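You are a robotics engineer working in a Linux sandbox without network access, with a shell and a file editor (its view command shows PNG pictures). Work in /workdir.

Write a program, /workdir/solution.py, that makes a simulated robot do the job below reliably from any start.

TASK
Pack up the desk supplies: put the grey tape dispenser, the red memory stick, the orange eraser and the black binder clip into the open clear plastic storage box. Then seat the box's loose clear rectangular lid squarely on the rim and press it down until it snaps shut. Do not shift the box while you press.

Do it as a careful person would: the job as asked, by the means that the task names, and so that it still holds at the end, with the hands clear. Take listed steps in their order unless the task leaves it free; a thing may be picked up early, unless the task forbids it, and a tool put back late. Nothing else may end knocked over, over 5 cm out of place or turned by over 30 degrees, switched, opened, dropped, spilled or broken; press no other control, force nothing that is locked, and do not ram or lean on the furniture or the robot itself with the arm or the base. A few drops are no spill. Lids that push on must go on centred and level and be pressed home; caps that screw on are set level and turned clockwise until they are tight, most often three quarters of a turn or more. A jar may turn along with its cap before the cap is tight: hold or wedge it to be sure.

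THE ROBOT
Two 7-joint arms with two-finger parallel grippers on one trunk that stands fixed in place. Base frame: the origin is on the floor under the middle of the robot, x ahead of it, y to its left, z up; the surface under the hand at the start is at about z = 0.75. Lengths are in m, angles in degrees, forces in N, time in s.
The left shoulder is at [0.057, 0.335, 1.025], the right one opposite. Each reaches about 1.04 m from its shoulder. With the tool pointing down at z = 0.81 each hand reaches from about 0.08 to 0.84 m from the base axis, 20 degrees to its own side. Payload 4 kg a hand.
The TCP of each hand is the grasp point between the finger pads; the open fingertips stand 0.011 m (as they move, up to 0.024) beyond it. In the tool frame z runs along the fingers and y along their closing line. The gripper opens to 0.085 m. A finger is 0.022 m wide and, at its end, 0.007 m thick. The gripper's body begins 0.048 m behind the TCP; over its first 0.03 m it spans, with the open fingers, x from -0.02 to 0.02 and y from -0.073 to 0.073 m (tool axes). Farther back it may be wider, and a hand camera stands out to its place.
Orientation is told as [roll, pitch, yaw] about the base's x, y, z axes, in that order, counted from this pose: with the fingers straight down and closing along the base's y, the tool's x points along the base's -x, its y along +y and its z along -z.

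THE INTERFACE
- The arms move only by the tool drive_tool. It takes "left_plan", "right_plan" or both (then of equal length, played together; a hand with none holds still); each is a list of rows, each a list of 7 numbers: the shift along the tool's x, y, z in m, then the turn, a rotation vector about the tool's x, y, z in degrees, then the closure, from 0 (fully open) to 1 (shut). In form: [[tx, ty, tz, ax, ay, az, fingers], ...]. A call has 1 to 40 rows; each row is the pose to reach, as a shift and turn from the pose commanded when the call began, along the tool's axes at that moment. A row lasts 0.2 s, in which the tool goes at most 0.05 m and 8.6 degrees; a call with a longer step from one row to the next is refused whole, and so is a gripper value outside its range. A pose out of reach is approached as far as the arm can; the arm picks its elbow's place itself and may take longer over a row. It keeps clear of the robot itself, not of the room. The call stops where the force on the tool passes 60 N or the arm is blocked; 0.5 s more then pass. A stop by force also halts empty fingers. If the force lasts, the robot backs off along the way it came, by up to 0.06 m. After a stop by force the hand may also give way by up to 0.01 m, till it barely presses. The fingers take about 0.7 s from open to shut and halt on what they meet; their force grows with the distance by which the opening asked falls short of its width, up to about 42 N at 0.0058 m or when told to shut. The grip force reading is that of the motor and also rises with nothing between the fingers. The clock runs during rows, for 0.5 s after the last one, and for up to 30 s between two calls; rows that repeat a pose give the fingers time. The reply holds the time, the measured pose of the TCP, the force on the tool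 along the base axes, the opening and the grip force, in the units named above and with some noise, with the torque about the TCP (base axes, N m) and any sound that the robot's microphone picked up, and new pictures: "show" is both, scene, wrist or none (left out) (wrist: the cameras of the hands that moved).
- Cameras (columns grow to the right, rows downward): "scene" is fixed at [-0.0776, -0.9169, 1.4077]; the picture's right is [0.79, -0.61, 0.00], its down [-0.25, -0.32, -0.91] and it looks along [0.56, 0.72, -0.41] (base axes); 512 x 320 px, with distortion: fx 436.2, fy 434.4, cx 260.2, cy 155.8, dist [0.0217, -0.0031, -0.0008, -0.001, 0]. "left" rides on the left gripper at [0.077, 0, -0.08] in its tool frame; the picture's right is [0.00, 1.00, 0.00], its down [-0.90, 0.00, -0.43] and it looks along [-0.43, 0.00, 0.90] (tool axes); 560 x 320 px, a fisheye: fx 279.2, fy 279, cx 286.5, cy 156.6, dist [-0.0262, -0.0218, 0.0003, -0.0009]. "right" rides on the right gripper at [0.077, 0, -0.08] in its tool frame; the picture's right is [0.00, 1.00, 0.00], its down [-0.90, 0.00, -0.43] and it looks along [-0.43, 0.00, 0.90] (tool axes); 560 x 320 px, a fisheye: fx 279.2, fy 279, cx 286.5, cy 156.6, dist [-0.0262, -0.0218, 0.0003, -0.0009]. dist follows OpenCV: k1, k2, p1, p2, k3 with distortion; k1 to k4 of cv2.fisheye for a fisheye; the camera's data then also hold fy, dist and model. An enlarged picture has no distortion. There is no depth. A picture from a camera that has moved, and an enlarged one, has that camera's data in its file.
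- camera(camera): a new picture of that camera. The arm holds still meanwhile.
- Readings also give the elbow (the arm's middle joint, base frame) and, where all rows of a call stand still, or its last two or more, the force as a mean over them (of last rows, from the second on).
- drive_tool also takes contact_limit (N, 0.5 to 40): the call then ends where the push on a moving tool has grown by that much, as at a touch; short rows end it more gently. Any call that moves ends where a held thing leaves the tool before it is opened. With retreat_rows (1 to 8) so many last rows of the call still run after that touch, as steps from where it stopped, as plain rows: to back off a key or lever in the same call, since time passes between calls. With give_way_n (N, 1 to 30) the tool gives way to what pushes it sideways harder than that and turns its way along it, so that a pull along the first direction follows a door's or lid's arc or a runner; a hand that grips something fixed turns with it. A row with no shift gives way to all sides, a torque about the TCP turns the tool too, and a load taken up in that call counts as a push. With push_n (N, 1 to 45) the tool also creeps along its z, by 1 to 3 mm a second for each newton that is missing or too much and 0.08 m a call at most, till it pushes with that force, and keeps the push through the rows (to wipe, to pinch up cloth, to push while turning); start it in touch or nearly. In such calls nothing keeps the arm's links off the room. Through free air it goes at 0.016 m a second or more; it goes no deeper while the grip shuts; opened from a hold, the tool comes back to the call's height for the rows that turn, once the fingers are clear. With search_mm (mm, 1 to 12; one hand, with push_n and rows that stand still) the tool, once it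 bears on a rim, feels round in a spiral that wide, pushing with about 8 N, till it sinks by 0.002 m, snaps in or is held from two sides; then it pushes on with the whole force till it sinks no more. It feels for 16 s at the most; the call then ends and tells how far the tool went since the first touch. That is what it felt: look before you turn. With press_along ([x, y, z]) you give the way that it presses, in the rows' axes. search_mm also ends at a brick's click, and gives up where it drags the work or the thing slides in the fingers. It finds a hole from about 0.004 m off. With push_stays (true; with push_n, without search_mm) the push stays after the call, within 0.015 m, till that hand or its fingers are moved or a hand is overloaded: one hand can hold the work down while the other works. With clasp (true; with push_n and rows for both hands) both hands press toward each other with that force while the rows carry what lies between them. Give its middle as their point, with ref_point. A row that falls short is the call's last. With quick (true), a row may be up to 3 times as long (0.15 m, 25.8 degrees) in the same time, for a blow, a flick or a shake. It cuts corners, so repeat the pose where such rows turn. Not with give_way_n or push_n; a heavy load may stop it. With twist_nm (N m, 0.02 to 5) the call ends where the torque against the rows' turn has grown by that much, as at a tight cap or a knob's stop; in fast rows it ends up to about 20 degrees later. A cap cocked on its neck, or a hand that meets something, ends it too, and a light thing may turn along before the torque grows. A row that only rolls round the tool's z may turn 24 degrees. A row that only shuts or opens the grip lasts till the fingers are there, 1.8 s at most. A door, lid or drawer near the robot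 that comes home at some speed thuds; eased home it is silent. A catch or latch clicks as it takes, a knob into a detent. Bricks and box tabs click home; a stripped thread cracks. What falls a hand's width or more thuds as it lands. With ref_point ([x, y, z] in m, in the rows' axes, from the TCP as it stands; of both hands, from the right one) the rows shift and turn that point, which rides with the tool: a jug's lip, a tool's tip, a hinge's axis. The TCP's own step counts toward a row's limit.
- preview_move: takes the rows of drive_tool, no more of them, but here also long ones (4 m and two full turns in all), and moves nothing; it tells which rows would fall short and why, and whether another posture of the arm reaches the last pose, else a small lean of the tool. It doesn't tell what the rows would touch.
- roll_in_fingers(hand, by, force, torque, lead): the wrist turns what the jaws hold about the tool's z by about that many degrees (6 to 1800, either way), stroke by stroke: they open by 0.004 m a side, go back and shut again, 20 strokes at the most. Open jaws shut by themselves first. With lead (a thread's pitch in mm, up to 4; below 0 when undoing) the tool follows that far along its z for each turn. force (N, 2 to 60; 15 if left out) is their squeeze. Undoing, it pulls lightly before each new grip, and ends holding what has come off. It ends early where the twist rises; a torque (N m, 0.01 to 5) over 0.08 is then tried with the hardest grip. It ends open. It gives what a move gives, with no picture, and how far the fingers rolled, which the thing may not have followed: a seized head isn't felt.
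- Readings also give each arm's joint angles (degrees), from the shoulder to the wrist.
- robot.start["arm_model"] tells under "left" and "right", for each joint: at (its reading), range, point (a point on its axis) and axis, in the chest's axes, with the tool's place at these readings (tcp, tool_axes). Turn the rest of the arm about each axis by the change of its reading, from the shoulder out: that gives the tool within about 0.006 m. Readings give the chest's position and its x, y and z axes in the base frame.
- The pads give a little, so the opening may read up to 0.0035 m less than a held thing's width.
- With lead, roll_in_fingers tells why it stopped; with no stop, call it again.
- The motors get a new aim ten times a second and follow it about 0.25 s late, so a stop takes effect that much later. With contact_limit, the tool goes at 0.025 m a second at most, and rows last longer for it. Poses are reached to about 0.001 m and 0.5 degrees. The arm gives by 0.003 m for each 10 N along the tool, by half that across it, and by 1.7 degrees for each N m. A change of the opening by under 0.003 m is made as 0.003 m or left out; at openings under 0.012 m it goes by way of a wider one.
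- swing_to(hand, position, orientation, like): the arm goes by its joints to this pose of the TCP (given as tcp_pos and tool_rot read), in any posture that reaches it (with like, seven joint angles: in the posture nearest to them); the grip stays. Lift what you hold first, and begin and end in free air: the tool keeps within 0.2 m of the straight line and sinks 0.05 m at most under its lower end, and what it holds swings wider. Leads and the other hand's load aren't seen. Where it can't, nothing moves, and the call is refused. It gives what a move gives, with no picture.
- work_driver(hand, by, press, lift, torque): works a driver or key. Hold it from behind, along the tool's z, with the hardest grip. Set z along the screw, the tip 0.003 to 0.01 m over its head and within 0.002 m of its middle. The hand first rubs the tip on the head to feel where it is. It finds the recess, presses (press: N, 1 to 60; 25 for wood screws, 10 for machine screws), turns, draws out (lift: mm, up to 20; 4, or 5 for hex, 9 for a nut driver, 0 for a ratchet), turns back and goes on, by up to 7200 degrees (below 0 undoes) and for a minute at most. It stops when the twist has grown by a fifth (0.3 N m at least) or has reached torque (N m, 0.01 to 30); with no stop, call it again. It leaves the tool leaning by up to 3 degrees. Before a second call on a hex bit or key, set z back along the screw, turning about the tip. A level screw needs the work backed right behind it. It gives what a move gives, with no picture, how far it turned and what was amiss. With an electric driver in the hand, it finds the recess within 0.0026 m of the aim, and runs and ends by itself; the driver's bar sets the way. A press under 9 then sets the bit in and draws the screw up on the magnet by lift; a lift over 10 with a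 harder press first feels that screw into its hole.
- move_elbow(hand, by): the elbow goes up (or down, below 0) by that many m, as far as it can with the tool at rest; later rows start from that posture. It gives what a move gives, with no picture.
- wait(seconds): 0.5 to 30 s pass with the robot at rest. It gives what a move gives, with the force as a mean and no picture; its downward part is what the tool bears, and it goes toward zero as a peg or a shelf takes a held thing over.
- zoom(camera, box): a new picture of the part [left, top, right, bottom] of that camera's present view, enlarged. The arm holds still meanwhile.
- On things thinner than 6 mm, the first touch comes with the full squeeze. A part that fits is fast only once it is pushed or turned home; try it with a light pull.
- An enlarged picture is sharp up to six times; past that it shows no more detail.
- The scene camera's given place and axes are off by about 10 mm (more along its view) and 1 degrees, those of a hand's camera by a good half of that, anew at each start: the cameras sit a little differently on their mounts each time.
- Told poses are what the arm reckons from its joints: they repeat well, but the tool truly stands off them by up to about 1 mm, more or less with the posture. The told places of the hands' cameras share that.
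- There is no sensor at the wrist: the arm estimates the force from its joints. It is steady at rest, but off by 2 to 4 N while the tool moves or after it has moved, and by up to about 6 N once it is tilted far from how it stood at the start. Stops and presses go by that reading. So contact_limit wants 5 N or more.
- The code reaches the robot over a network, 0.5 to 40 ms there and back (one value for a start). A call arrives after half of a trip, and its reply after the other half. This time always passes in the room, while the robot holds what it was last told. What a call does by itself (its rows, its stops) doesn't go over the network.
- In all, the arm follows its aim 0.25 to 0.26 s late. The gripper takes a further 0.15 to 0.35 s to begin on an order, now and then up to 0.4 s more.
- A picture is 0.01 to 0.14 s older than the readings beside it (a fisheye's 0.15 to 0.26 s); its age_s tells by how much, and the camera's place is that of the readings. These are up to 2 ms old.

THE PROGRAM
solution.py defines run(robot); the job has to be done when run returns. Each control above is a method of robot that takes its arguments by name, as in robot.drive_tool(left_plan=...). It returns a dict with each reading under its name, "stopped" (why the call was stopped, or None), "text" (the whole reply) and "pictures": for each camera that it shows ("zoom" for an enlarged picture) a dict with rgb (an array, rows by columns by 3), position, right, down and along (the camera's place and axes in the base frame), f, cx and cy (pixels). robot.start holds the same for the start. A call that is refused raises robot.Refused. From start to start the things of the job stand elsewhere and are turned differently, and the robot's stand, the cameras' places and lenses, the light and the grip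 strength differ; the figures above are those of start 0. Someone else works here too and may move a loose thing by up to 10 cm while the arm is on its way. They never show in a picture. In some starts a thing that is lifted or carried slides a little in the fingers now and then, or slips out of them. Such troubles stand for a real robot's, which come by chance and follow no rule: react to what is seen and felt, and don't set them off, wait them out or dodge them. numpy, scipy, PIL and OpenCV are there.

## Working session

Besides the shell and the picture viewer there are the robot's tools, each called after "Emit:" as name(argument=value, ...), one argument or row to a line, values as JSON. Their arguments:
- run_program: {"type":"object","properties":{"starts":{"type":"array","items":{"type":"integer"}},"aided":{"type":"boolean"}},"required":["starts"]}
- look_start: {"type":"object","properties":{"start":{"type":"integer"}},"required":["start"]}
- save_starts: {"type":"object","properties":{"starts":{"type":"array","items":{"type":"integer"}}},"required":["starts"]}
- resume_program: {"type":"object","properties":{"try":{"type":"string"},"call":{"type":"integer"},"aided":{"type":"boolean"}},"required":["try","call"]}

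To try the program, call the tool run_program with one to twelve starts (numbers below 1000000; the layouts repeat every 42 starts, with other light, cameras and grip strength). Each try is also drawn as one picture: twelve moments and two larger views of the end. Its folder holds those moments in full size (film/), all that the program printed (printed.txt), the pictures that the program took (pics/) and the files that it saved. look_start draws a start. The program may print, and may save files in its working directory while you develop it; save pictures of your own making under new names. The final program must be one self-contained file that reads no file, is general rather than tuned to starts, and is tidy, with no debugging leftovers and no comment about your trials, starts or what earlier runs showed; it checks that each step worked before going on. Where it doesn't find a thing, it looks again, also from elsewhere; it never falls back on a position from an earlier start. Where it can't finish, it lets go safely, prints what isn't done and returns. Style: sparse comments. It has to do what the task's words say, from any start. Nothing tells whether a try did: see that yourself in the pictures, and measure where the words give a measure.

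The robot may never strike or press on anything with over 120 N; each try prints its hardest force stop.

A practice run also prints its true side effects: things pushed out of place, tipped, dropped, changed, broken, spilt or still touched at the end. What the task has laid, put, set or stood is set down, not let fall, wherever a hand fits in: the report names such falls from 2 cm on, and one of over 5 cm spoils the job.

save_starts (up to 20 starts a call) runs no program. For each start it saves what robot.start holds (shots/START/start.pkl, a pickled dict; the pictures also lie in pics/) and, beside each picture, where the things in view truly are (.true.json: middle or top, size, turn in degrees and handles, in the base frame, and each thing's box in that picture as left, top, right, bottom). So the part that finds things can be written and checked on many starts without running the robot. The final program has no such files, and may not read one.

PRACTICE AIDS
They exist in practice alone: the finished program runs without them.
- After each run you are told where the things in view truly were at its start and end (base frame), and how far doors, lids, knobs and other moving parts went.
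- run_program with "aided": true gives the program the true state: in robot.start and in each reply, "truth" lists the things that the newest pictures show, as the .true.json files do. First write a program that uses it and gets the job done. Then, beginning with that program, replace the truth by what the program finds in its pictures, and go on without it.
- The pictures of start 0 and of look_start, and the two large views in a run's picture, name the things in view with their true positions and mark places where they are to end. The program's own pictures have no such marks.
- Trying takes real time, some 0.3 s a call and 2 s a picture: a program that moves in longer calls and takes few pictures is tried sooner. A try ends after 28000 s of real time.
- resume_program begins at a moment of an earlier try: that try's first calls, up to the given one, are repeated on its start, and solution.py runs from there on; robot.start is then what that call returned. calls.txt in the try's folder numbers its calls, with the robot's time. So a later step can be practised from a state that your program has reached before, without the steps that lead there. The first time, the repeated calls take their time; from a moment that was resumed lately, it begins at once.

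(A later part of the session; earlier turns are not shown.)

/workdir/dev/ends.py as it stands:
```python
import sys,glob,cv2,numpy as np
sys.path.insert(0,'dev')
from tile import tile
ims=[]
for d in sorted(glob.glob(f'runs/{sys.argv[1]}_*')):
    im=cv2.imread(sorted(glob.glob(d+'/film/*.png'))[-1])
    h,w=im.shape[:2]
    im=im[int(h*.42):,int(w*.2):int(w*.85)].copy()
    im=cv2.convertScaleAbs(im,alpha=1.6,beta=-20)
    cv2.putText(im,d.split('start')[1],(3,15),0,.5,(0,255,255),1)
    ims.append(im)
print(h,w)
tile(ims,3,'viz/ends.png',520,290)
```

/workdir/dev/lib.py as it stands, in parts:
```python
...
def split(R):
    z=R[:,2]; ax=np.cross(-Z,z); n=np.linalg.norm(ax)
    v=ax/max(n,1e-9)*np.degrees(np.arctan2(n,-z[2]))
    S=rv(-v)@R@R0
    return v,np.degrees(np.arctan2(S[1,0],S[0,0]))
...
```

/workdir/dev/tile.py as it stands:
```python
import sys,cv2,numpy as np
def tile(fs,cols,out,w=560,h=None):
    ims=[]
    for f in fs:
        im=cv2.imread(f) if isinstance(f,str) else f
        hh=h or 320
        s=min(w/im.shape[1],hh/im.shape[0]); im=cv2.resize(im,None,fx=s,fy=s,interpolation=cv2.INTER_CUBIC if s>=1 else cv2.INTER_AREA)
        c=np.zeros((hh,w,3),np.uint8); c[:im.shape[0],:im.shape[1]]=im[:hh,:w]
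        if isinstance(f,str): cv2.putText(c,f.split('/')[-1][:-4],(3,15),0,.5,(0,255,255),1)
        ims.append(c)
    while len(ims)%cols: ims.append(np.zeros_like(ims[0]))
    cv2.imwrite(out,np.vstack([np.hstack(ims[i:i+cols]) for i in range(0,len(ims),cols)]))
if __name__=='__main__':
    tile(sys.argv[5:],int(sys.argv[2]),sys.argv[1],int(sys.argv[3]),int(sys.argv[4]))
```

Emit:
run_program(
  starts=[370112,667337,58473,496982,599874,166464,356545,697869,778779,951438,677018,81202],
)

```text
start 370112: the program ran to its end; ended at 374 s after 164 calls; force stops 0; side effects: none; picture: runs/086_start370112/film.png
truly, at the start (base frame, m): tape dispenser middle [0.542, -0.356, 0.786], turned -161.0 degrees; storage box middle [0.833, -0.086, 0.801], turned 86.0 degrees; memory stick middle [0.539, 0.275, 0.755], turned -128.0 degrees; eraser middle [0.651, -0.04, 0.756], turned -168.0 degrees; binder clip middle [0.558, 0.179, 0.758], turned -3.0 degrees
truly, at the end (base frame, m): tape dispenser middle [0.863, -0.115, 0.79], turned -93.0 degrees; storage box middle [0.83, -0.082, 0.801], turned 86.0 degrees; memory stick middle [0.812, 0.0, 0.759], turned 156.0 degrees; eraser middle [0.798, -0.072, 0.76], turned -174.0 degrees; binder clip middle [0.798, -0.121, 0.762], turned 90.0 degrees; clear report folder cover flap middle [0.643, -0.676, 0.754], turned to -0.0 degrees (shut 0.0, open 180.0); report folder middle [0.643, -0.677, 0.753], turned 90.0 degrees; display headset middle [0.795, 0.584, 0.792], turned -60.0 degrees; display book cover flap middle [0.666, -0.813, 0.768], turned to -0.0 degrees (shut 0.0, open 180.0)
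truly, parts that move: clear report folder cover flap turns from 0 (shut) to 180 (open) degrees: -0 at the start, -0 to -0 on the way, -0 at the end; display book cover flap turns from 0 (shut) to 180 (open) degrees: -0 at the start, -0 to -0 on the way, -0 at the end; stapler arm turns from -22 (shut) to 0 (open) degrees: -22 at the start, -22 to -22 on the way, -22 at the end; clip box lid turns from 0 (shut) to 150 (open) degrees: -0 at the start, -0 to -0 on the way, -0 at the end; left cable flap turns from 0 (shut) to 100 (open) degrees: -0 at the start, -0 to -0 on the way, -0 at the end
The box is packed and shut.

start 667337: the program ran to its end; ended at 417 s after 184 calls; force stops 0; side effects: none; picture: runs/086_start667337/film.png
truly, at the start (base frame, m): tape dispenser middle [0.664, -0.358, 0.786], turned 172.0 degrees; storage box middle [0.84, -0.111, 0.801], turned -138.0 degrees; memory stick middle [0.677, 0.106, 0.755], turned 163.0 degrees; eraser middle [0.614, -0.102, 0.756], turned 112.0 degrees; binder clip middle [0.718, 0.213, 0.758], turned 105.0 degrees
truly, at the end (base frame, m): tape dispenser middle [0.8, -0.099, 0.79], turned -139.0 degrees; storage box middle [0.841, -0.111, 0.801], turned -138.0 degrees; memory stick middle [0.871, -0.127, 0.759], turned 161.0 degrees; eraser middle [0.92, -0.079, 0.76], turned -34.0 degrees; binder clip middle [0.857, -0.152, 0.766], turned -120.0 degrees; clear report folder cover flap middle [0.693, -0.726, 0.754], turned to -0.0 degrees (shut 0.0, open 180.0); report folder middle [0.693, -0.727, 0.753], turned 90.0 degrees; display headset middle [0.845, 0.534, 0.792], turned -60.0 degrees
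truly, parts that move: clear report folder cover flap turns from 0 (shut) to 180 (open) degrees: -0 at the start, -0 to -0 on the way, -0 at the end; stapler arm turns from -22 (shut) to 0 (open) degrees: -22 at the start, -22 to -22 on the way, -22 at the end; clip box lid turns from 0 (shut) to 150 (open) degrees: -0 at the start, -0 to -0 on the way, -0 at the end
The box is packed and shut.

start 58473: the program ran to its end; ended at 501 s after 211 calls; force stops 0; side effects: none; picture: runs/086_start58473/film.png
truly, at the start (base frame, m): tape dispenser middle [0.691, -0.446, 0.786], turned 31.0 degrees; storage box middle [0.83, -0.099, 0.801], turned -156.0 degrees; memory stick middle [0.594, 0.182, 0.755], turned -155.0 degrees; eraser middle [0.632, -0.113, 0.756], turned 123.0 degrees; binder clip middle [0.738, 0.314, 0.758], turned -144.0 degrees
truly, at the end (base frame, m): tape dispenser middle [0.793, -0.074, 0.79], turned -155.0 degrees; storage box middle [0.83, -0.097, 0.801], turned -156.0 degrees; memory stick middle [0.835, -0.131, 0.759], turned -66.0 degrees; eraser middle [0.917, -0.089, 0.76], turned 130.0 degrees; binder clip middle [0.887, -0.104, 0.762], turned -152.0 degrees; clear report folder cover flap middle [0.693, -0.676, 0.754], turned to -0.0 degrees (shut 0.0, open 180.0); report folder middle [0.693, -0.677, 0.753], turned 90.0 degrees; display headset middle [0.845, 0.584, 0.792], turned -60.0 degrees
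truly, parts that move: clear report folder cover flap turns from 0 (shut) to 180 (open) degrees: -0 at the start, -0 to -0 on the way, -0 at the end; stapler arm turns from -22 (shut) to 0 (open) degrees: -22 at the start, -22 to -22 on the way, -22 at the end; clip box lid turns from 0 (shut) to 150 (open) degrees: -0 at the start, -0 to -0 on the way, -0 at the end; display book cover flap turns from 0 (shut) to 180 (open) degrees: -0 at the start, -0 to -0 on the way, -0 at the end; left cable flap turns from 0 (shut) to 100 (open) degrees: -0 at the start, -0 to -0 on the way, -0 at the end
The box is packed and shut.

start 496982: the program ran to its end; ended at 422 s after 183 calls; force stops 0; side effects: none; picture: runs/086_start496982/film.png
truly, at the start (base frame, m): tape dispenser middle [0.563, -0.372, 0.786], turned -85.0 degrees; storage box middle [0.799, -0.07, 0.801], turned 143.0 degrees; memory stick middle [0.53, 0.29, 0.755], turned -137.0 degrees; eraser middle [0.533, -0.19, 0.756], turned -20.0 degrees; binder clip middle [0.579, 0.179, 0.758], turned -54.0 degrees
truly, at the end (base frame, m): tape dispenser middle [0.758, -0.089, 0.79], turned -37.0 degrees; storage box middle [0.791, -0.068, 0.801], turned 142.0 degrees; memory stick middle [0.808, -0.046, 0.759], turned -135.0 degrees; eraser middle [0.867, -0.082, 0.76], turned 7.0 degrees; binder clip middle [0.852, -0.069, 0.771], turned -36.0 degrees; clear report folder cover flap middle [0.643, -0.676, 0.754], turned to -0.0 degrees (shut 0.0, open 180.0); report folder middle [0.643, -0.677, 0.753], turned 90.0 degrees; display headset middle [0.795, 0.584, 0.792], turned -60.0 degrees; display book cover flap middle [0.666, -0.813, 0.768], turned to -0.0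 degrees (shut 0.0, open 180.0); display book middle [0.668, -0.812, 0.764], turned -162.0 degrees
truly, parts that move: clear report folder cover flap turns from 0 (shut) to 180 (open) degrees: -0 at the start, -0 to -0 on the way, -0 at the end; display book cover flap turns from 0 (shut) to 180 (open) degrees: -0 at the start, -0 to -0 on the way, -0 at the end; stapler arm turns from -22 (shut) to 0 (open) degrees: -22 at the start, -22 to -22 on the way, -22 at the end; clip box lid turns from 0 (shut) to 150 (open) degrees: -0 at the start, -0 to -0 on the way, -0 at the end; left cable flap turns from 0 (shut) to 100 (open) degrees: -0 at the start, -0 to -0 on the way, -0 at the end
The box is packed and shut.

start 599874: the program ran to its end; ended at 373 s after 160 calls; force stops 0; side effects: none; picture: runs/086_start599874/film.png
truly, at the start (base frame, m): tape dispenser middle [0.676, -0.45, 0.786], turned 118.0 degrees; storage box middle [0.669, -0.179, 0.801], turned 5.0 degrees; memory stick middle [0.615, 0.058, 0.755], turned -177.0 degrees; eraser middle [0.512, -0.415, 0.756], turned 114.0 degrees; binder clip middle [0.594, 0.227, 0.758], turned -99.0 degrees
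truly, at the end (base frame, m): tape dispenser middle [0.649, -0.219, 0.79], turned -175.0 degrees; storage box middle [0.669, -0.181, 0.801], turned 6.0 degrees; memory stick middle [0.739, -0.152, 0.759], turned -72.0 degrees; eraser middle [0.641, -0.15, 0.76], turned -85.0 degrees; binder clip middle [0.692, -0.152, 0.762], turned 5.0 degrees; display headset middle [0.795, 0.534, 0.792], turned -60.0 degrees; clear report folder cover flap middle [0.643, -0.726, 0.754], turned to -0.0 degrees (shut 0.0, open 180.0); report folder middle [0.643, -0.727, 0.753], turned 90.0 degrees
truly, parts that move: clear report folder cover flap turns from 0 (shut) to 180 (open) degrees: -0 at the start, -0 to -0 on the way, -0 at the end; stapler arm turns from -22 (shut) to 0 (open) degrees: -22 at the start, -22 to -22 on the way, -22 at the end; clip box lid turns from 0 (shut) to 150 (open) degrees: -0 at the start, -0 to -0 on the way, -0 at the end; left cable flap turns from 0 (shut) to 100 (open) degrees: -0 at the start, -0 to -0 on the way, -0 at the end
The box is packed and shut.

start 166464: the program ran to its end; ended at 561 s after 241 calls; force stops 0; side effects: none; picture: runs/086_start166464/film.png
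truly, at the start (base frame, m): tape dispenser middle [0.517, -0.436, 0.786], turned 131.0 degrees; storage box middle [0.738, -0.055, 0.801], turned 155.0 degrees; memory stick middle [0.557, 0.28, 0.755], turned 128.0 degrees; eraser middle [0.514, -0.119, 0.756], turned -62.0 degrees; binder clip middle [0.532, 0.165, 0.758], turned 6.0 degrees
truly, at the end (base frame, m): tape dispenser middle [0.705, -0.08, 0.79], turned -26.0 degrees; storage box middle [0.74, -0.055, 0.801], turned 155.0 degrees; memory stick middle [0.739, -0.02, 0.759], turned 66.0 degrees; eraser middle [0.817, -0.063, 0.76], turned 45.0 degrees; binder clip middle [0.788, -0.044, 0.762], turned -28.0 degrees; clear report folder cover flap middle [0.643, -0.676, 0.754], turned to -0.0 degrees (shut 0.0, open 180.0); report folder middle [0.643, -0.677, 0.753], turned 90.0 degrees; display headset middle [0.795, 0.584, 0.792], turned -60.0 degrees; display book cover flap middle [0.667, -0.813, 0.768], turned to -0.0 degrees (shut 0.0, open 180.0); display book middle [0.668, -0.812, 0.764], turned -162.0 degrees
truly, parts that move: clear report folder cover flap turns from 0 (shut) to 180 (open) degrees: -0 at the start, -0 to -0 on the way, -0 at the end; display book cover flap turns from 0 (shut) to 180 (open) degrees: -0 at the start, -0 to -0 on the way, -0 at the end; stapler arm turns from -22 (shut) to 0 (open) degrees: -22 at the start, -22 to -22 on the way, -22 at the end; clip box lid turns from 0 (shut) to 150 (open) degrees: -0 at the start, -0 to -0 on the way, -0 at the end
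The box is packed and shut.

start 356545: the program ran to its end; ended at 409 s after 177 calls; force stops 0; side effects: none; picture: runs/086_start356545/film.png
truly, at the start (base frame, m): tape dispenser middle [0.569, -0.347, 0.786], turned 122.0 degrees; storage box middle [0.73, -0.109, 0.801], turned -23.0 degrees; memory stick middle [0.605, 0.283, 0.755], turned -27.0 degrees; eraser middle [0.7, -0.399, 0.756], turned -83.0 degrees; binder clip middle [0.712, 0.061, 0.758], turned 2.0 degrees
truly, at the end (base frame, m): tape dispenser middle [0.696, -0.135, 0.79], turned -24.0 degrees; storage box middle [0.73, -0.11, 0.801], turned -23.0 degrees; memory stick middle [0.807, -0.118, 0.759], turned 35.0 degrees; eraser middle [0.725, -0.063, 0.76], turned -24.0 degrees; binder clip middle [0.794, -0.107, 0.771], turned 155.0 degrees; clear report folder cover flap middle [0.693, -0.726, 0.754], turned to -0.0 degrees (shut 0.0, open 180.0); report folder middle [0.693, -0.727, 0.753], turned 90.0 degrees; display headset middle [0.845, 0.534, 0.792], turned -60.0 degrees
truly, parts that move: clear report folder cover flap turns from 0 (shut) to 180 (open) degrees: -0 at the start, -0 to -0 on the way, -0 at the end; stapler arm turns from -22 (shut) to 0 (open) degrees: -22 at the start, -22 to -22 on the way, -22 at the end; clip box lid turns from 0 (shut) to 150 (open) degrees: -0 at the start, -0 to -0 on the way, -0 at the end; left cable flap turns from 0 (shut) to 100 (open) degrees: -0 at the start, -0 to -0 on the way, -0 at the end
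The box is packed and shut.

start 697869: the program ran to its end; ended at 369 s after 157 calls; force stops 0; side effects: none; picture: runs/086_start697869/film.png
truly, at the start (base frame, m): tape dispenser middle [0.556, -0.242, 0.786], turned 119.0 degrees; storage box middle [0.758, -0.05, 0.801], turned 113.0 degrees; memory stick middle [0.694, 0.293, 0.755], turned 83.0 degrees; eraser middle [0.501, -0.092, 0.756], turned 48.0 degrees; binder clip middle [0.526, 0.261, 0.758], turned 82.0 degrees
truly, at the end (base frame, m): tape dispenser middle [0.713, -0.048, 0.79], turned -68.0 degrees; storage box middle [0.753, -0.049, 0.801], turned 113.0 degrees; memory stick middle [0.78, -0.036, 0.759], turned 27.0 degrees; eraser middle [0.809, -0.107, 0.76], turned 177.0 degrees; binder clip middle [0.769, -0.003, 0.762], turned 117.0 degrees; clear report folder cover flap middle [0.643, -0.676, 0.754], turned to -0.0 degrees (shut 0.0, open 180.0); report folder middle [0.643, -0.677, 0.753], turned 90.0 degrees; display headset middle [0.795, 0.584, 0.792], turned -60.0 degrees; display book cover flap middle [0.667, -0.813, 0.768], turned to -0.0 degrees (shut 0.0, open 180.0); display book middle [0.668, -0.812, 0.764], turned -162.0 degrees
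truly, parts that move: clear report folder cover flap turns from 0 (shut) to 180 (open) degrees: -0 at the start, -0 to -0 on the way, -0 at the end; display book cover flap turns from 0 (shut) to 180 (open) degrees: -0 at the start, -0 to -0 on the way, -0 at the end; stapler arm turns from -22 (shut) to 0 (open) degrees: -22 at the start, -22 to -22 on the way, -22 at the end; clip box lid turns from 0 (shut) to 150 (open) degrees: -0 at the start, -0 to -0 on the way, -0 at the end
The box is packed and shut.

start 778779: the program ran to its end; ended at 468 s after 201 calls; force stops 0; side effects: none; picture: runs/086_start778779/film.png
truly, at the start (base frame, m): tape dispenser middle [0.602, -0.472, 0.786], turned 145.0 degrees; storage box middle [0.84, -0.139, 0.801], turned -112.0 degrees; memory stick middle [0.599, 0.226, 0.755], turned 178.0 degrees; eraser middle [0.61, -0.23, 0.756], turned -55.0 degrees; binder clip middle [0.648, 0.378, 0.758], turned 2.0 degrees
truly, at the end (base frame, m): tape dispenser middle [0.794, -0.148, 0.79], turned -112.0 degrees; storage box middle [0.839, -0.139, 0.801], turned -112.0 degrees; memory stick middle [0.895, -0.075, 0.759], turned 147.0 degrees; eraser middle [0.874, -0.167, 0.76], turned -111.0 degrees; binder clip middle [0.855, -0.178, 0.77], turned 69.0 degrees; clear report folder cover flap middle [0.693, -0.726, 0.754], turned to -0.0 degrees (shut 0.0, open 180.0); report folder middle [0.693, -0.727, 0.753], turned 90.0 degrees; display headset middle [0.845, 0.534, 0.792], turned -60.0 degrees
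truly, parts that move: clear report folder cover flap turns from 0 (shut) to 180 (open) degrees: -0 at the start, -0 to -0 on the way, -0 at the end; stapler arm turns from -22 (shut) to 0 (open) degrees: -22 at the start, -22 to -22 on the way, -22 at the end; clip box lid turns from 0 (shut) to 150 (open) degrees: -0 at the start, -0 to -0 on the way, -0 at the end; display book cover flap turns from 0 (shut) to 180 (open) degrees: -0 at the start, -0 to -0 on the way, -0 at the end; left cable flap turns from 0 (shut) to 100 (open) degrees: -0 at the start, -0 to -0 on the way, -0 at the end
The box is packed and shut.

start 951438: the program ran to its end; ended at 496 s after 219 calls; force stops 0; side effects: none; picture: runs/086_start951438/film.png
truly, at the start (base frame, m): tape dispenser middle [0.492, -0.242, 0.786], turned 48.0 degrees; storage box middle [0.761, -0.063, 0.801], turned 27.0 degrees; memory stick middle [0.548, 0.213, 0.755], turned -144.0 degrees; eraser middle [0.643, -0.227, 0.756], turned -172.0 degrees; binder clip middle [0.678, 0.326, 0.758], turned 48.0 degrees
truly, at the end (base frame, m): tape dispenser middle [0.726, -0.038, 0.79], turned 30.0 degrees; storage box middle [0.761, -0.061, 0.801], turned 28.0 degrees; memory stick middle [0.838, -0.054, 0.759], turned 150.0 degrees; eraser middle [0.772, -0.09, 0.76], turned -61.0 degrees; binder clip middle [0.744, -0.112, 0.762], turned 27.0 degrees; clear report folder cover flap middle [0.643, -0.676, 0.754], turned to -0.0 degrees (shut 0.0, open 180.0); report folder middle [0.643, -0.677, 0.753], turned 90.0 degrees; display headset middle [0.795, 0.584, 0.792], turned -60.0 degrees; display book cover flap middle [0.666, -0.813, 0.768], turned to -0.0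 degrees (shut 0.0, open 180.0); display book middle [0.668, -0.812, 0.764], turned -162.0 degrees
truly, parts that move: clear report folder cover flap turns from 0 (shut) to 180 (open) degrees: -0 at the start, -0 to -0 on the way, -0 at the end; display book cover flap turns from 0 (shut) to 180 (open) degrees: -0 at the start, -0 to -0 on the way, -0 at the end; stapler arm turns from -22 (shut) to 0 (open) degrees: -22 at the start, -22 to -22 on the way, -22 at the end; clip box lid turns from 0 (shut) to 150 (open) degrees: -0 at the start, -0 to -0 on the way, -0 at the end; left cable flap turns from 0 (shut) to 100 (open) degrees: -0 at the start, -0 to -0 on the way, -0 at the end
The box is packed and shut.

start 677018: the program ran to its end; ended at 401 s after 171 calls; force stops 0; side effects: none; picture: runs/086_start677018/film.png
truly, at the start (base frame, m): tape dispenser middle [0.557, -0.336, 0.786], turned -30.0 degrees; storage box middle [0.752, 0.008, 0.801], turned 2.0 degrees; memory stick middle [0.517, 0.24, 0.755], turned -85.0 degrees; eraser middle [0.564, -0.133, 0.756], turned -128.0 degrees; binder clip middle [0.575, 0.313, 0.758], turned -72.0 degrees
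truly, at the end (base frame, m): tape dispenser middle [0.732, -0.031, 0.79], turned 0.0 degrees; storage box middle [0.751, 0.007, 0.801], turned 1.0 degrees; memory stick middle [0.823, 0.037, 0.759], turned -86.0 degrees; eraser middle [0.744, 0.038, 0.76], turned -88.0 degrees; binder clip middle [0.8, 0.042, 0.766], turned -173.0 degrees; clear report folder cover flap middle [0.643, -0.676, 0.754], turned to -0.0 degrees (shut 0.0, open 180.0); report folder middle [0.643, -0.677, 0.753], turned 90.0 degrees; display headset middle [0.795, 0.584, 0.792], turned -60.0 degrees; display book cover flap middle [0.666, -0.813, 0.768], turned to -0.0 degrees (shut 0.0, open 180.0)
truly, parts that move: clear report folder cover flap turns from 0 (shut) to 180 (open) degrees: -0 at the start, -0 to -0 on the way, -0 at the end; display book cover flap turns from 0 (shut) to 180 (open) degrees: -0 at the start, -0 to -0 on the way, -0 at the end; stapler arm turns from -22 (shut) to 0 (open) degrees: -22 at the start, -22 to -22 on the way, -22 at the end; clip box lid turns from 0 (shut) to 150 (open) degrees: -0 at the start, -0 to -0 on the way, -0 at the end; left cable flap turns from 0 (shut) to 100 (open) degrees: -0 at the start, -0 to -0 on the way, -0 at the end
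The box is packed and shut.

start 81202: the program ran to its end; ended at 350 s after 155 calls; force stops 0; side effects: none; picture: runs/086_start81202/film.png
truly, at the start (base frame, m): tape dispenser middle [0.688, -0.396, 0.786], turned 109.0 degrees; storage box middle [0.653, -0.137, 0.801], turned 87.0 degrees; memory stick middle [0.676, 0.222, 0.755], turned 165.0 degrees; eraser middle [0.518, -0.226, 0.756], turned -102.0 degrees; binder clip middle [0.594, 0.033, 0.758], turned 153.0 degrees
truly, at the end (base frame, m): tape dispenser middle [0.616, -0.161, 0.79], turned -94.0 degrees; storage box middle [0.653, -0.137, 0.801], turned 87.0 degrees; memory stick middle [0.688, -0.072, 0.759], turned -155.0 degrees; eraser middle [0.694, -0.162, 0.76], turned -93.0 degrees; binder clip middle [0.688, -0.138, 0.771], turned 87.0 degrees; clear report folder cover flap middle [0.643, -0.726, 0.754], turned to -0.0 degrees (shut 0.0, open 180.0); display headset middle [0.795, 0.534, 0.792], turned -60.0 degrees; report folder middle [0.643, -0.727, 0.753], turned 90.0 degrees
truly, parts that move: clear report folder cover flap turns from 0 (shut) to 180 (open) degrees: -0 at the start, -0 to -0 on the way, -0 at the end; stapler arm turns from -22 (shut) to 0 (open) degrees: -22 at the start, -22 to -22 on the way, -22 at the end; clip box lid turns from 0 (shut) to 150 (open) degrees: -0 at the start, -0 to -0 on the way, -0 at the end; left cable flap turns from 0 (shut) to 100 (open) degrees: -0 at the start, -0 to -0 on the way, -0 at the end
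The box is packed and shut.
```

```bash
cd /workdir; python dev/ends.py 086
```

```text
400 640
```

View /workdir/viz/ends.png

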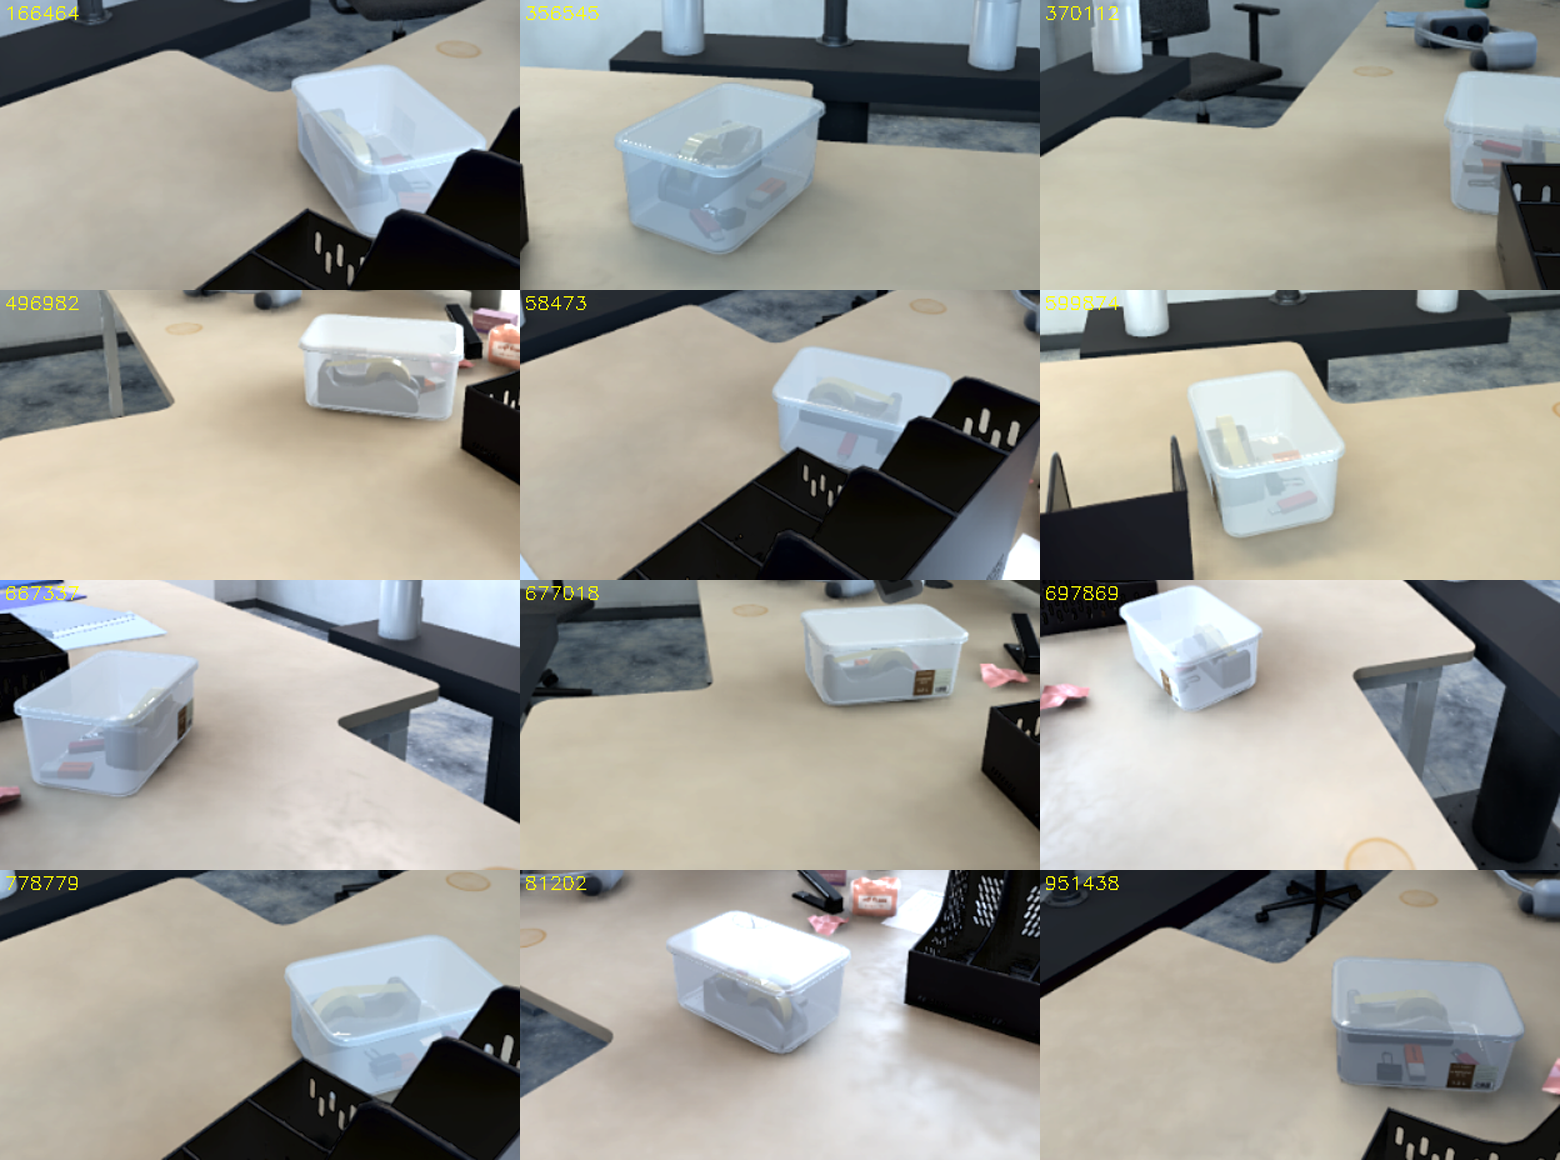

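```bash
cd /workdir; cmp solution.py final_v6.py && python - <<'E'
import random,glob
random.seed(606)
used={int(d.split('start')[1]) for d in glob.glob('runs/*')}
done={int(d.split('start')[1])%42 for d in glob.glob('runs/086*')}
rest=[l for l in range(42) if l not in done]; random.shuffle(rest)
ns=[42*random.randrange(100,23000)+l for l in rest]; assert not used&set(ns)
print(ns[:10]);print(ns[10:20]);print(ns[20:])
E
```

```text
[699512, 51015, 776969, 299806, 202060, 896199, 595544, 590660, 846840, 885181]
[449868, 181926, 866563, 590763, 796698, 5599, 106369, 249233, 739270, 604361]
[154918, 504634, 507647, 112426, 498645, 105953, 72173, 450619, 421255, 315200]
```

Emit:
run_program(
  starts=[699512,51015,776969,299806,202060,896199,595544,590660,846840,885181],
)

```text
start 699512: the program ran to its end; ended at 472 s after 198 calls; force stops 0; side effects: none; picture: runs/087_start699512/film.png
truly, at the start (base frame, m): tape dispenser middle [0.628, -0.258, 0.786], turned 171.0 degrees; storage box middle [0.839, -0.005, 0.801], turned 53.0 degrees; memory stick middle [0.61, 0.209, 0.755], turned 132.0 degrees; eraser middle [0.639, 0.012, 0.756], turned 41.0 degrees; binder clip middle [0.692, 0.224, 0.758], turned -100.0 degrees
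truly, at the end (base frame, m): tape dispenser middle [0.795, -0.003, 0.79], turned -129.0 degrees; storage box middle [0.838, -0.003, 0.801], turned 51.0 degrees; memory stick middle [0.86, -0.03, 0.759], turned 3.0 degrees; eraser middle [0.907, 0.03, 0.76], turned 8.0 degrees; binder clip middle [0.887, -0.004, 0.765], turned 62.0 degrees; clear report folder cover flap middle [0.693, -0.626, 0.754], turned to -0.0 degrees (shut 0.0, open 180.0); report folder middle [0.693, -0.627, 0.753], turned 90.0 degrees; display book cover flap middle [0.717, -0.763, 0.768], turned to -0.0 degrees (shut 0.0, open 180.0); display headset middle [0.845, 0.634, 0.792], turned -60.0 degrees; display book middle [0.718, -0.762, 0.764], turned -162.0 degrees
truly, parts that move: clear report folder cover flap turns from 0 (shut) to 180 (open) degrees: -0 at the start, -0 to -0 on the way, -0 at the end; display book cover flap turns from 0 (shut) to 180 (open) degrees: -0 at the start, -0 to -0 on the way, -0 at the end; stapler arm turns from -22 (shut) to 0 (open) degrees: -22 at the start, -22 to -22 on the way, -22 at the end; clip box lid turns from 0 (shut) to 150 (open) degrees: -0 at the start, -0 to -0 on the way, -0 at the end; left cable flap turns from 0 (shut) to 100 (open) degrees: -0 at the start, -0 to -0 on the way, -0 at the end
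The box is packed and shut.

start 51015: the program ran to its end; ended at 359 s after 156 calls; force stops 0; side effects: none; picture: runs/087_start51015/film.png
truly, at the start (base frame, m): tape dispenser middle [0.692, -0.273, 0.786], turned 124.0 degrees; storage box middle [0.807, -0.024, 0.801], turned 102.0 degrees; memory stick middle [0.511, 0.202, 0.755], turned 144.0 degrees; eraser middle [0.525, -0.245, 0.756], turned 88.0 degrees; binder clip middle [0.57, 0.407, 0.758], turned -79.0 degrees
truly, at the end (base frame, m): tape dispenser middle [0.843, -0.044, 0.79], turned -77.0 degrees; storage box middle [0.808, -0.024, 0.801], turned 102.0 degrees; memory stick middle [0.778, 0.047, 0.759], turned -178.0 degrees; eraser middle [0.764, 0.039, 0.771], turned 0.0 degrees; binder clip middle [0.78, -0.035, 0.762], turned -79.0 degrees; clear report folder cover flap middle [0.643, -0.626, 0.754], turned to -0.0 degrees (shut 0.0, open 180.0); report folder middle [0.643, -0.627, 0.753], turned 90.0 degrees; display headset middle [0.795, 0.634, 0.792], turned -60.0 degrees; display book cover flap middle [0.666, -0.763, 0.768], turned to -0.0 degrees (shut 0.0, open 180.0); display book middle [0.668, -0.762, 0.764], turned -162.0 degrees
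truly, parts that move: clear report folder cover flap turns from 0 (shut) to 180 (open) degrees: -0 at the start, -0 to -0 on the way, -0 at the end; display book cover flap turns from 0 (shut) to 180 (open) degrees: -0 at the start, -0 to -0 on the way, -0 at the end; stapler arm turns from -22 (shut) to 0 (open) degrees: -22 at the start, -22 to -22 on the way, -22 at the end; clip box lid turns from 0 (shut) to 150 (open) degrees: -0 at the start, -0 to -0 on the way, -0 at the end
The box is packed and shut.

start 776969: the program ran to its end; ended at 375 s after 160 calls; force stops 0; side effects: none; picture: runs/087_start776969/film.png
truly, at the start (base frame, m): tape dispenser middle [0.698, -0.345, 0.786], turned 20.0 degrees; storage box middle [0.793, -0.102, 0.801], turned -165.0 degrees; memory stick middle [0.533, 0.178, 0.755], turned -106.0 degrees; eraser middle [0.492, -0.152, 0.756], turned -103.0 degrees; binder clip middle [0.695, 0.333, 0.758], turned -138.0 degrees
truly, at the end (base frame, m): tape dispenser middle [0.782, -0.144, 0.79], turned 14.0 degrees; storage box middle [0.794, -0.102, 0.801], turned -165.0 degrees; memory stick middle [0.806, -0.067, 0.759], turned -74.0 degrees; eraser middle [0.861, -0.056, 0.76], turned 109.0 degrees; binder clip middle [0.772, -0.079, 0.762], turned 17.0 degrees; clear report folder cover flap middle [0.643, -0.676, 0.754], turned to -0.0 degrees (shut 0.0, open 180.0); report folder middle [0.643, -0.677, 0.753], turned 90.0 degrees; display headset middle [0.795, 0.584, 0.792], turned -60.0 degrees; display book cover flap middle [0.666, -0.813, 0.768], turned to -0.0 degrees (shut 0.0, open 180.0); display book middle [0.668, -0.812, 0.764], turned -162.0 degrees
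truly, parts that move: clear report folder cover flap turns from 0 (shut) to 180 (open) degrees: -0 at the start, -0 to -0 on the way, -0 at the end; display book cover flap turns from 0 (shut) to 180 (open) degrees: -0 at the start, -0 to -0 on the way, -0 at the end; stapler arm turns from -22 (shut) to 0 (open) degrees: -22 at the start, -22 to -22 on the way, -22 at the end; clip box lid turns from 0 (shut) to 150 (open) degrees: -0 at the start, -0 to -0 on the way, -0 at the end; left cable flap turns from 0 (shut) to 100 (open) degrees: -0 at the start, -0 to -0 on the way, -0 at the end
The box is packed and shut.

start 299806: the program ran to its end; ended at 524 s after 221 calls; force stops 0; side effects: none; picture: runs/087_start299806/film.png
truly, at the start (base frame, m): tape dispenser middle [0.601, -0.413, 0.786], turned -111.0 degrees; storage box middle [0.82, -0.133, 0.801], turned -2.0 degrees; memory stick middle [0.581, 0.094, 0.755], turned -101.0 degrees; eraser middle [0.798, -0.257, 0.756], turned 178.0 degrees; binder clip middle [0.661, 0.361, 0.758], turned 94.0 degrees
truly, at the end (base frame, m): tape dispenser middle [0.795, -0.164, 0.79], turned 178.0 degrees; storage box middle [0.821, -0.129, 0.801], turned -2.0 degrees; memory stick middle [0.899, -0.108, 0.759], turned -92.0 degrees; eraser middle [0.817, -0.102, 0.76], turned -95.0 degrees; binder clip middle [0.879, -0.096, 0.767], turned -2.0 degrees; clear report folder cover flap middle [0.693, -0.676, 0.754], turned to -0.0 degrees (shut 0.0, open 180.0); report folder middle [0.693, -0.677, 0.753], turned 90.0 degrees; display headset middle [0.845, 0.584, 0.792], turned -60.0 degrees
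truly, parts that move: clear report folder cover flap turns from 0 (shut) to 180 (open) degrees: -0 at the start, -0 to -0 on the way, -0 at the end; stapler arm turns from -22 (shut) to 0 (open) degrees: -22 at the start, -22 to -22 on the way, -22 at the end; clip box lid turns from 0 (shut) to 150 (open) degrees: -0 at the start, -0 to -0 on the way, -0 at the end; display book cover flap turns from 0 (shut) to 180 (open) degrees: -0 at the start, -0 to -0 on the way, -0 at the end; left cable flap turns from 0 (shut) to 100 (open) degrees: -0 at the start, -0 to -0 on the way, -0 at the end
The box is packed and shut.

start 202060: the program ran to its end; ended at 352 s after 155 calls; force stops 0; side effects: none; picture: runs/087_start202060/film.png
truly, at the start (base frame, m): tape dispenser middle [0.59, -0.418, 0.786], turned 146.0 degrees; storage box middle [0.699, -0.197, 0.801], turned 76.0 degrees; memory stick middle [0.615, 0.314, 0.755], turned -167.0 degrees; eraser middle [0.549, -0.186, 0.756], turned 45.0 degrees; binder clip middle [0.606, 0.238, 0.758], turned -56.0 degrees
truly, at the end (base frame, m): tape dispenser middle [0.659, -0.213, 0.79], turned 77.0 degrees; storage box middle [0.7, -0.197, 0.801], turned 76.0 degrees; memory stick middle [0.754, -0.144, 0.759], turned -114.0 degrees; eraser middle [0.73, -0.239, 0.76], turned 75.0 degrees; binder clip middle [0.734, -0.208, 0.772], turned 69.0 degrees; clear report folder cover flap middle [0.693, -0.676, 0.754], turned to -0.0 degrees (shut 0.0, open 180.0); report folder middle [0.693, -0.677, 0.753], turned 90.0 degrees; display headset middle [0.845, 0.584, 0.792], turned -60.0 degrees
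truly, parts that move: clear report folder cover flap turns from 0 (shut) to 180 (open) degrees: -0 at the start, -0 to -0 on the way, -0 at the end; stapler arm turns from -22 (shut) to 0 (open) degrees: -22 at the start, -22 to -22 on the way, -22 at the end; clip box lid turns from 0 (shut) to 150 (open) degrees: -0 at the start, -0 to -0 on the way, -0 at the end; display book cover flap turns from 0 (shut) to 180 (open) degrees: -0 at the start, -0 to -0 on the way, -0 at the end
The box is packed and shut.

start 896199: the program ran to its end; ended at 483 s after 210 calls; force stops 0; side effects: none; picture: runs/087_start896199/film.png
truly, at the start (base frame, m): tape dispenser middle [0.573, -0.162, 0.786], turned 123.0 degrees; storage box middle [0.771, -0.091, 0.801], turned 103.0 degrees; memory stick middle [0.589, 0.339, 0.755], turned -53.0 degrees; eraser middle [0.72, -0.302, 0.756], turned 84.0 degrees; binder clip middle [0.516, 0.122, 0.758], turned -150.0 degrees
truly, at the end (base frame, m): tape dispenser middle [0.789, -0.114, 0.79], turned -78.0 degrees; storage box middle [0.768, -0.092, 0.801], turned 102.0 degrees; memory stick middle [0.718, -0.026, 0.759], turned -176.0 degrees; eraser middle [0.733, -0.136, 0.76], turned 101.0 degrees; binder clip middle [0.722, -0.044, 0.768], turned 105.0 degrees; clear report folder cover flap middle [0.643, -0.676, 0.754], turned to -0.0 degrees (shut 0.0, open 180.0); report folder middle [0.643, -0.677, 0.753], turned 90.0 degrees; display headset middle [0.795, 0.584, 0.792], turned -60.0 degrees; display book cover flap middle [0.666, -0.813, 0.768], turned to -0.0 degrees (shut 0.0, open 180.0)
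truly, parts that move: clear report folder cover flap turns from 0 (shut) to 180 (open) degrees: -0 at the start, -0 to -0 on the way, -0 at the end; display book cover flap turns from 0 (shut) to 180 (open) degrees: -0 at the start, -0 to -0 on the way, -0 at the end; stapler arm turns from -22 (shut) to 0 (open) degrees: -22 at the start, -22 to -22 on the way, -22 at the end; clip box lid turns from 0 (shut) to 150 (open) degrees: -0 at the start, -0 to -0 on the way, -0 at the end; left cable flap turns from 0 (shut) to 100 (open) degrees: -0 at the start, -0 to -0 on the way, -0 at the end
The box is packed and shut.

start 595544: the program ran to its end; ended at 454 s after 205 calls; force stops 0; side effects: none; picture: runs/087_start595544/film.png
truly, at the start (base frame, m): tape dispenser middle [0.541, -0.343, 0.786], turned -174.0 degrees; storage box middle [0.731, 0.005, 0.801], turned 91.0 degrees; memory stick middle [0.529, 0.385, 0.755], turned -16.0 degrees; eraser middle [0.719, -0.249, 0.756], turned 69.0 degrees; binder clip middle [0.658, 0.332, 0.758], turned 111.0 degrees
truly, at the end (base frame, m): tape dispenser middle [0.691, -0.02, 0.79], turned -88.0 degrees; storage box middle [0.73, 0.006, 0.801], turned 91.0 degrees; memory stick middle [0.756, 0.07, 0.759], turned -88.0 degrees; eraser middle [0.77, -0.024, 0.76], turned 92.0 degrees; binder clip middle [0.761, 0.004, 0.772], turned 80.0 degrees; clear report folder cover flap middle [0.643, -0.626, 0.754], turned to -0.0 degrees (shut 0.0, open 180.0); report folder middle [0.643, -0.627, 0.753], turned 90.0 degrees; display headset middle [0.795, 0.634, 0.792], turned -60.0 degrees; display book cover flap middle [0.667, -0.763, 0.768], turned to -0.0 degrees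 (shut 0.0, open 180.0); display book middle [0.668, -0.762, 0.764], turned -162.0 degrees
truly, parts that move: clear report folder cover flap turns from 0 (shut) to 180 (open) degrees: -0 at the start, -0 to -0 on the way, -0 at the end; display book cover flap turns from 0 (shut) to 180 (open) degrees: -0 at the start, -0 to -0 on the way, -0 at the end; stapler arm turns from -22 (shut) to 0 (open) degrees: -22 at the start, -22 to -22 on the way, -22 at the end; clip box lid turns from 0 (shut) to 150 (open) degrees: -0 at the start, -0 to -0 on the way, -0 at the end
The box is packed and shut.

start 590660: the program ran to its end; ended at 404 s after 177 calls; force stops 0; side effects: none; picture: runs/087_start590660/film.png
truly, at the start (base frame, m): tape dispenser middle [0.543, -0.511, 0.786], turned -40.0 degrees; storage box middle [0.768, -0.08, 0.801], turned -2.0 degrees; memory stick middle [0.698, 0.136, 0.755], turned -119.0 degrees; eraser middle [0.572, -0.223, 0.756], turned 113.0 degrees; binder clip middle [0.53, 0.159, 0.758], turned -105.0 degrees
truly, at the end (base frame, m): tape dispenser middle [0.744, -0.117, 0.79], turned -3.0 degrees; storage box middle [0.768, -0.081, 0.801], turned -2.0 degrees; memory stick middle [0.837, -0.054, 0.759], turned -132.0 degrees; eraser middle [0.762, -0.051, 0.76], turned 89.0 degrees; binder clip middle [0.805, -0.059, 0.765], turned -10.0 degrees; display headset middle [0.795, 0.534, 0.792], turned -60.0 degrees; clear report folder cover flap middle [0.643, -0.726, 0.754], turned to -0.0 degrees (shut 0.0, open 180.0); report folder middle [0.643, -0.727, 0.753], turned 90.0 degrees
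truly, parts that move: clear report folder cover flap turns from 0 (shut) to 180 (open) degrees: -0 at the start, -0 to -0 on the way, -0 at the end; stapler arm turns from -22 (shut) to 0 (open) degrees: -22 at the start, -22 to -22 on the way, -22 at the end; clip box lid turns from 0 (shut) to 150 (open) degrees: -0 at the start, -0 to -0 on the way, -0 at the end; display book cover flap turns from 0 (shut) to 180 (open) degrees: -0 at the start, -0 to -0 on the way, -0 at the end; left cable flap turns from 0 (shut) to 100 (open) degrees: -0 at the start, -0 to -0 on the way, -0 at the end
The box is packed and shut.

start 846840: the program ran to its end; ended at 385 s after 166 calls; force stops 0; side effects: none; picture: runs/087_start846840/film.png
truly, at the start (base frame, m): tape dispenser middle [0.653, -0.429, 0.786], turned 116.0 degrees; storage box middle [0.585, -0.061, 0.801], turned -118.0 degrees; memory stick middle [0.578, 0.159, 0.755], turned 3.0 degrees; eraser middle [0.5, -0.265, 0.756], turned -148.0 degrees; binder clip middle [0.528, 0.366, 0.758], turned 21.0 degrees
truly, at the end (base frame, m): tape dispenser middle [0.541, -0.067, 0.79], turned -118.0 degrees; storage box middle [0.586, -0.061, 0.801], turned -118.0 degrees; memory stick middle [0.647, -0.008, 0.759], turned 0.0 degrees; eraser middle [0.599, -0.106, 0.76], turned 152.0 degrees; binder clip middle [0.627, -0.057, 0.762], turned 63.0 degrees; clear report folder cover flap middle [0.643, -0.676, 0.754], turned to -0.0 degrees (shut 0.0, open 180.0); report folder middle [0.643, -0.677, 0.753], turned 90.0 degrees; display headset middle [0.795, 0.584, 0.792], turned -60.0 degrees; display book cover flap middle [0.666, -0.813, 0.768], turned to -0.0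 degrees (shut 0.0, open 180.0); display book middle [0.668, -0.812, 0.764], turned -162.0 degrees
truly, parts that move: clear report folder cover flap turns from 0 (shut) to 180 (open) degrees: -0 at the start, -0 to -0 on the way, -0 at the end; display book cover flap turns from 0 (shut) to 180 (open) degrees: -0 at the start, -0 to -0 on the way, -0 at the end; stapler arm turns from -22 (shut) to 0 (open) degrees: -22 at the start, -22 to -22 on the way, -22 at the end; clip box lid turns from 0 (shut) to 150 (open) degrees: -0 at the start, -0 to -0 on the way, -0 at the end; left cable flap turns from 0 (shut) to 100 (open) degrees: -0 at the start, -0 to -0 on the way, -0 at the end
The box is packed and shut.

start 885181: the program ran to its end; ended at 399 s after 168 calls; force stops 0; side effects: none; picture: runs/087_start885181/film.png
truly, at the start (base frame, m): tape dispenser middle [0.561, -0.399, 0.786], turned 123.0 degrees; storage box middle [0.701, -0.129, 0.801], turned -90.0 degrees; memory stick middle [0.699, 0.133, 0.755], turned 87.0 degrees; eraser middle [0.511, -0.133, 0.756], turned -82.0 degrees; binder clip middle [0.569, 0.155, 0.758], turned 101.0 degrees
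truly, at the end (base frame, m): tape dispenser middle [0.665, -0.155, 0.79], turned -90.0 degrees; storage box middle [0.701, -0.129, 0.801], turned -90.0 degrees; memory stick middle [0.731, -0.059, 0.759], turned -90.0 degrees; eraser middle [0.73, -0.147, 0.76], turned 179.0 degrees; binder clip middle [0.74, -0.087, 0.767], turned 87.0 degrees; clear report folder cover flap middle [0.643, -0.676, 0.754], turned to -0.0 degrees (shut 0.0, open 180.0); report folder middle [0.643, -0.677, 0.753], turned 90.0 degrees; display headset middle [0.795, 0.584, 0.792], turned -60.0 degrees; display book cover flap middle [0.667, -0.813, 0.768], turned to -0.0 degrees (shut 0.0, open 180.0); display book middle [0.668, -0.812, 0.764], turned -162.0 degrees
truly, parts that move: clear report folder cover flap turns from 0 (shut) to 180 (open) degrees: -0 at the start, -0 to -0 on the way, -0 at the end; display book cover flap turns from 0 (shut) to 180 (open) degrees: -0 at the start, -0 to -0 on the way, -0 at the end; stapler arm turns from -22 (shut) to 0 (open) degrees: -22 at the start, -22 to -22 on the way, -22 at the end; clip box lid turns from 0 (shut) to 150 (open) degrees: -0 at the start, -0 to -0 on the way, -0 at the end
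The box is packed and shut.
```

```bash
cd /workdir && cmp solution.py final_v6.py && echo same && wc -l solution.py && python dev/ends.py 087 && ls viz | head -50
```

```text
same
1694 solution.py
400 640
a.png
b.png
cand.png
ends.png
m0.png
m10.png
m15.png
m20.png
m25.png
m5.png
p.png
p1.png
rack.png
```

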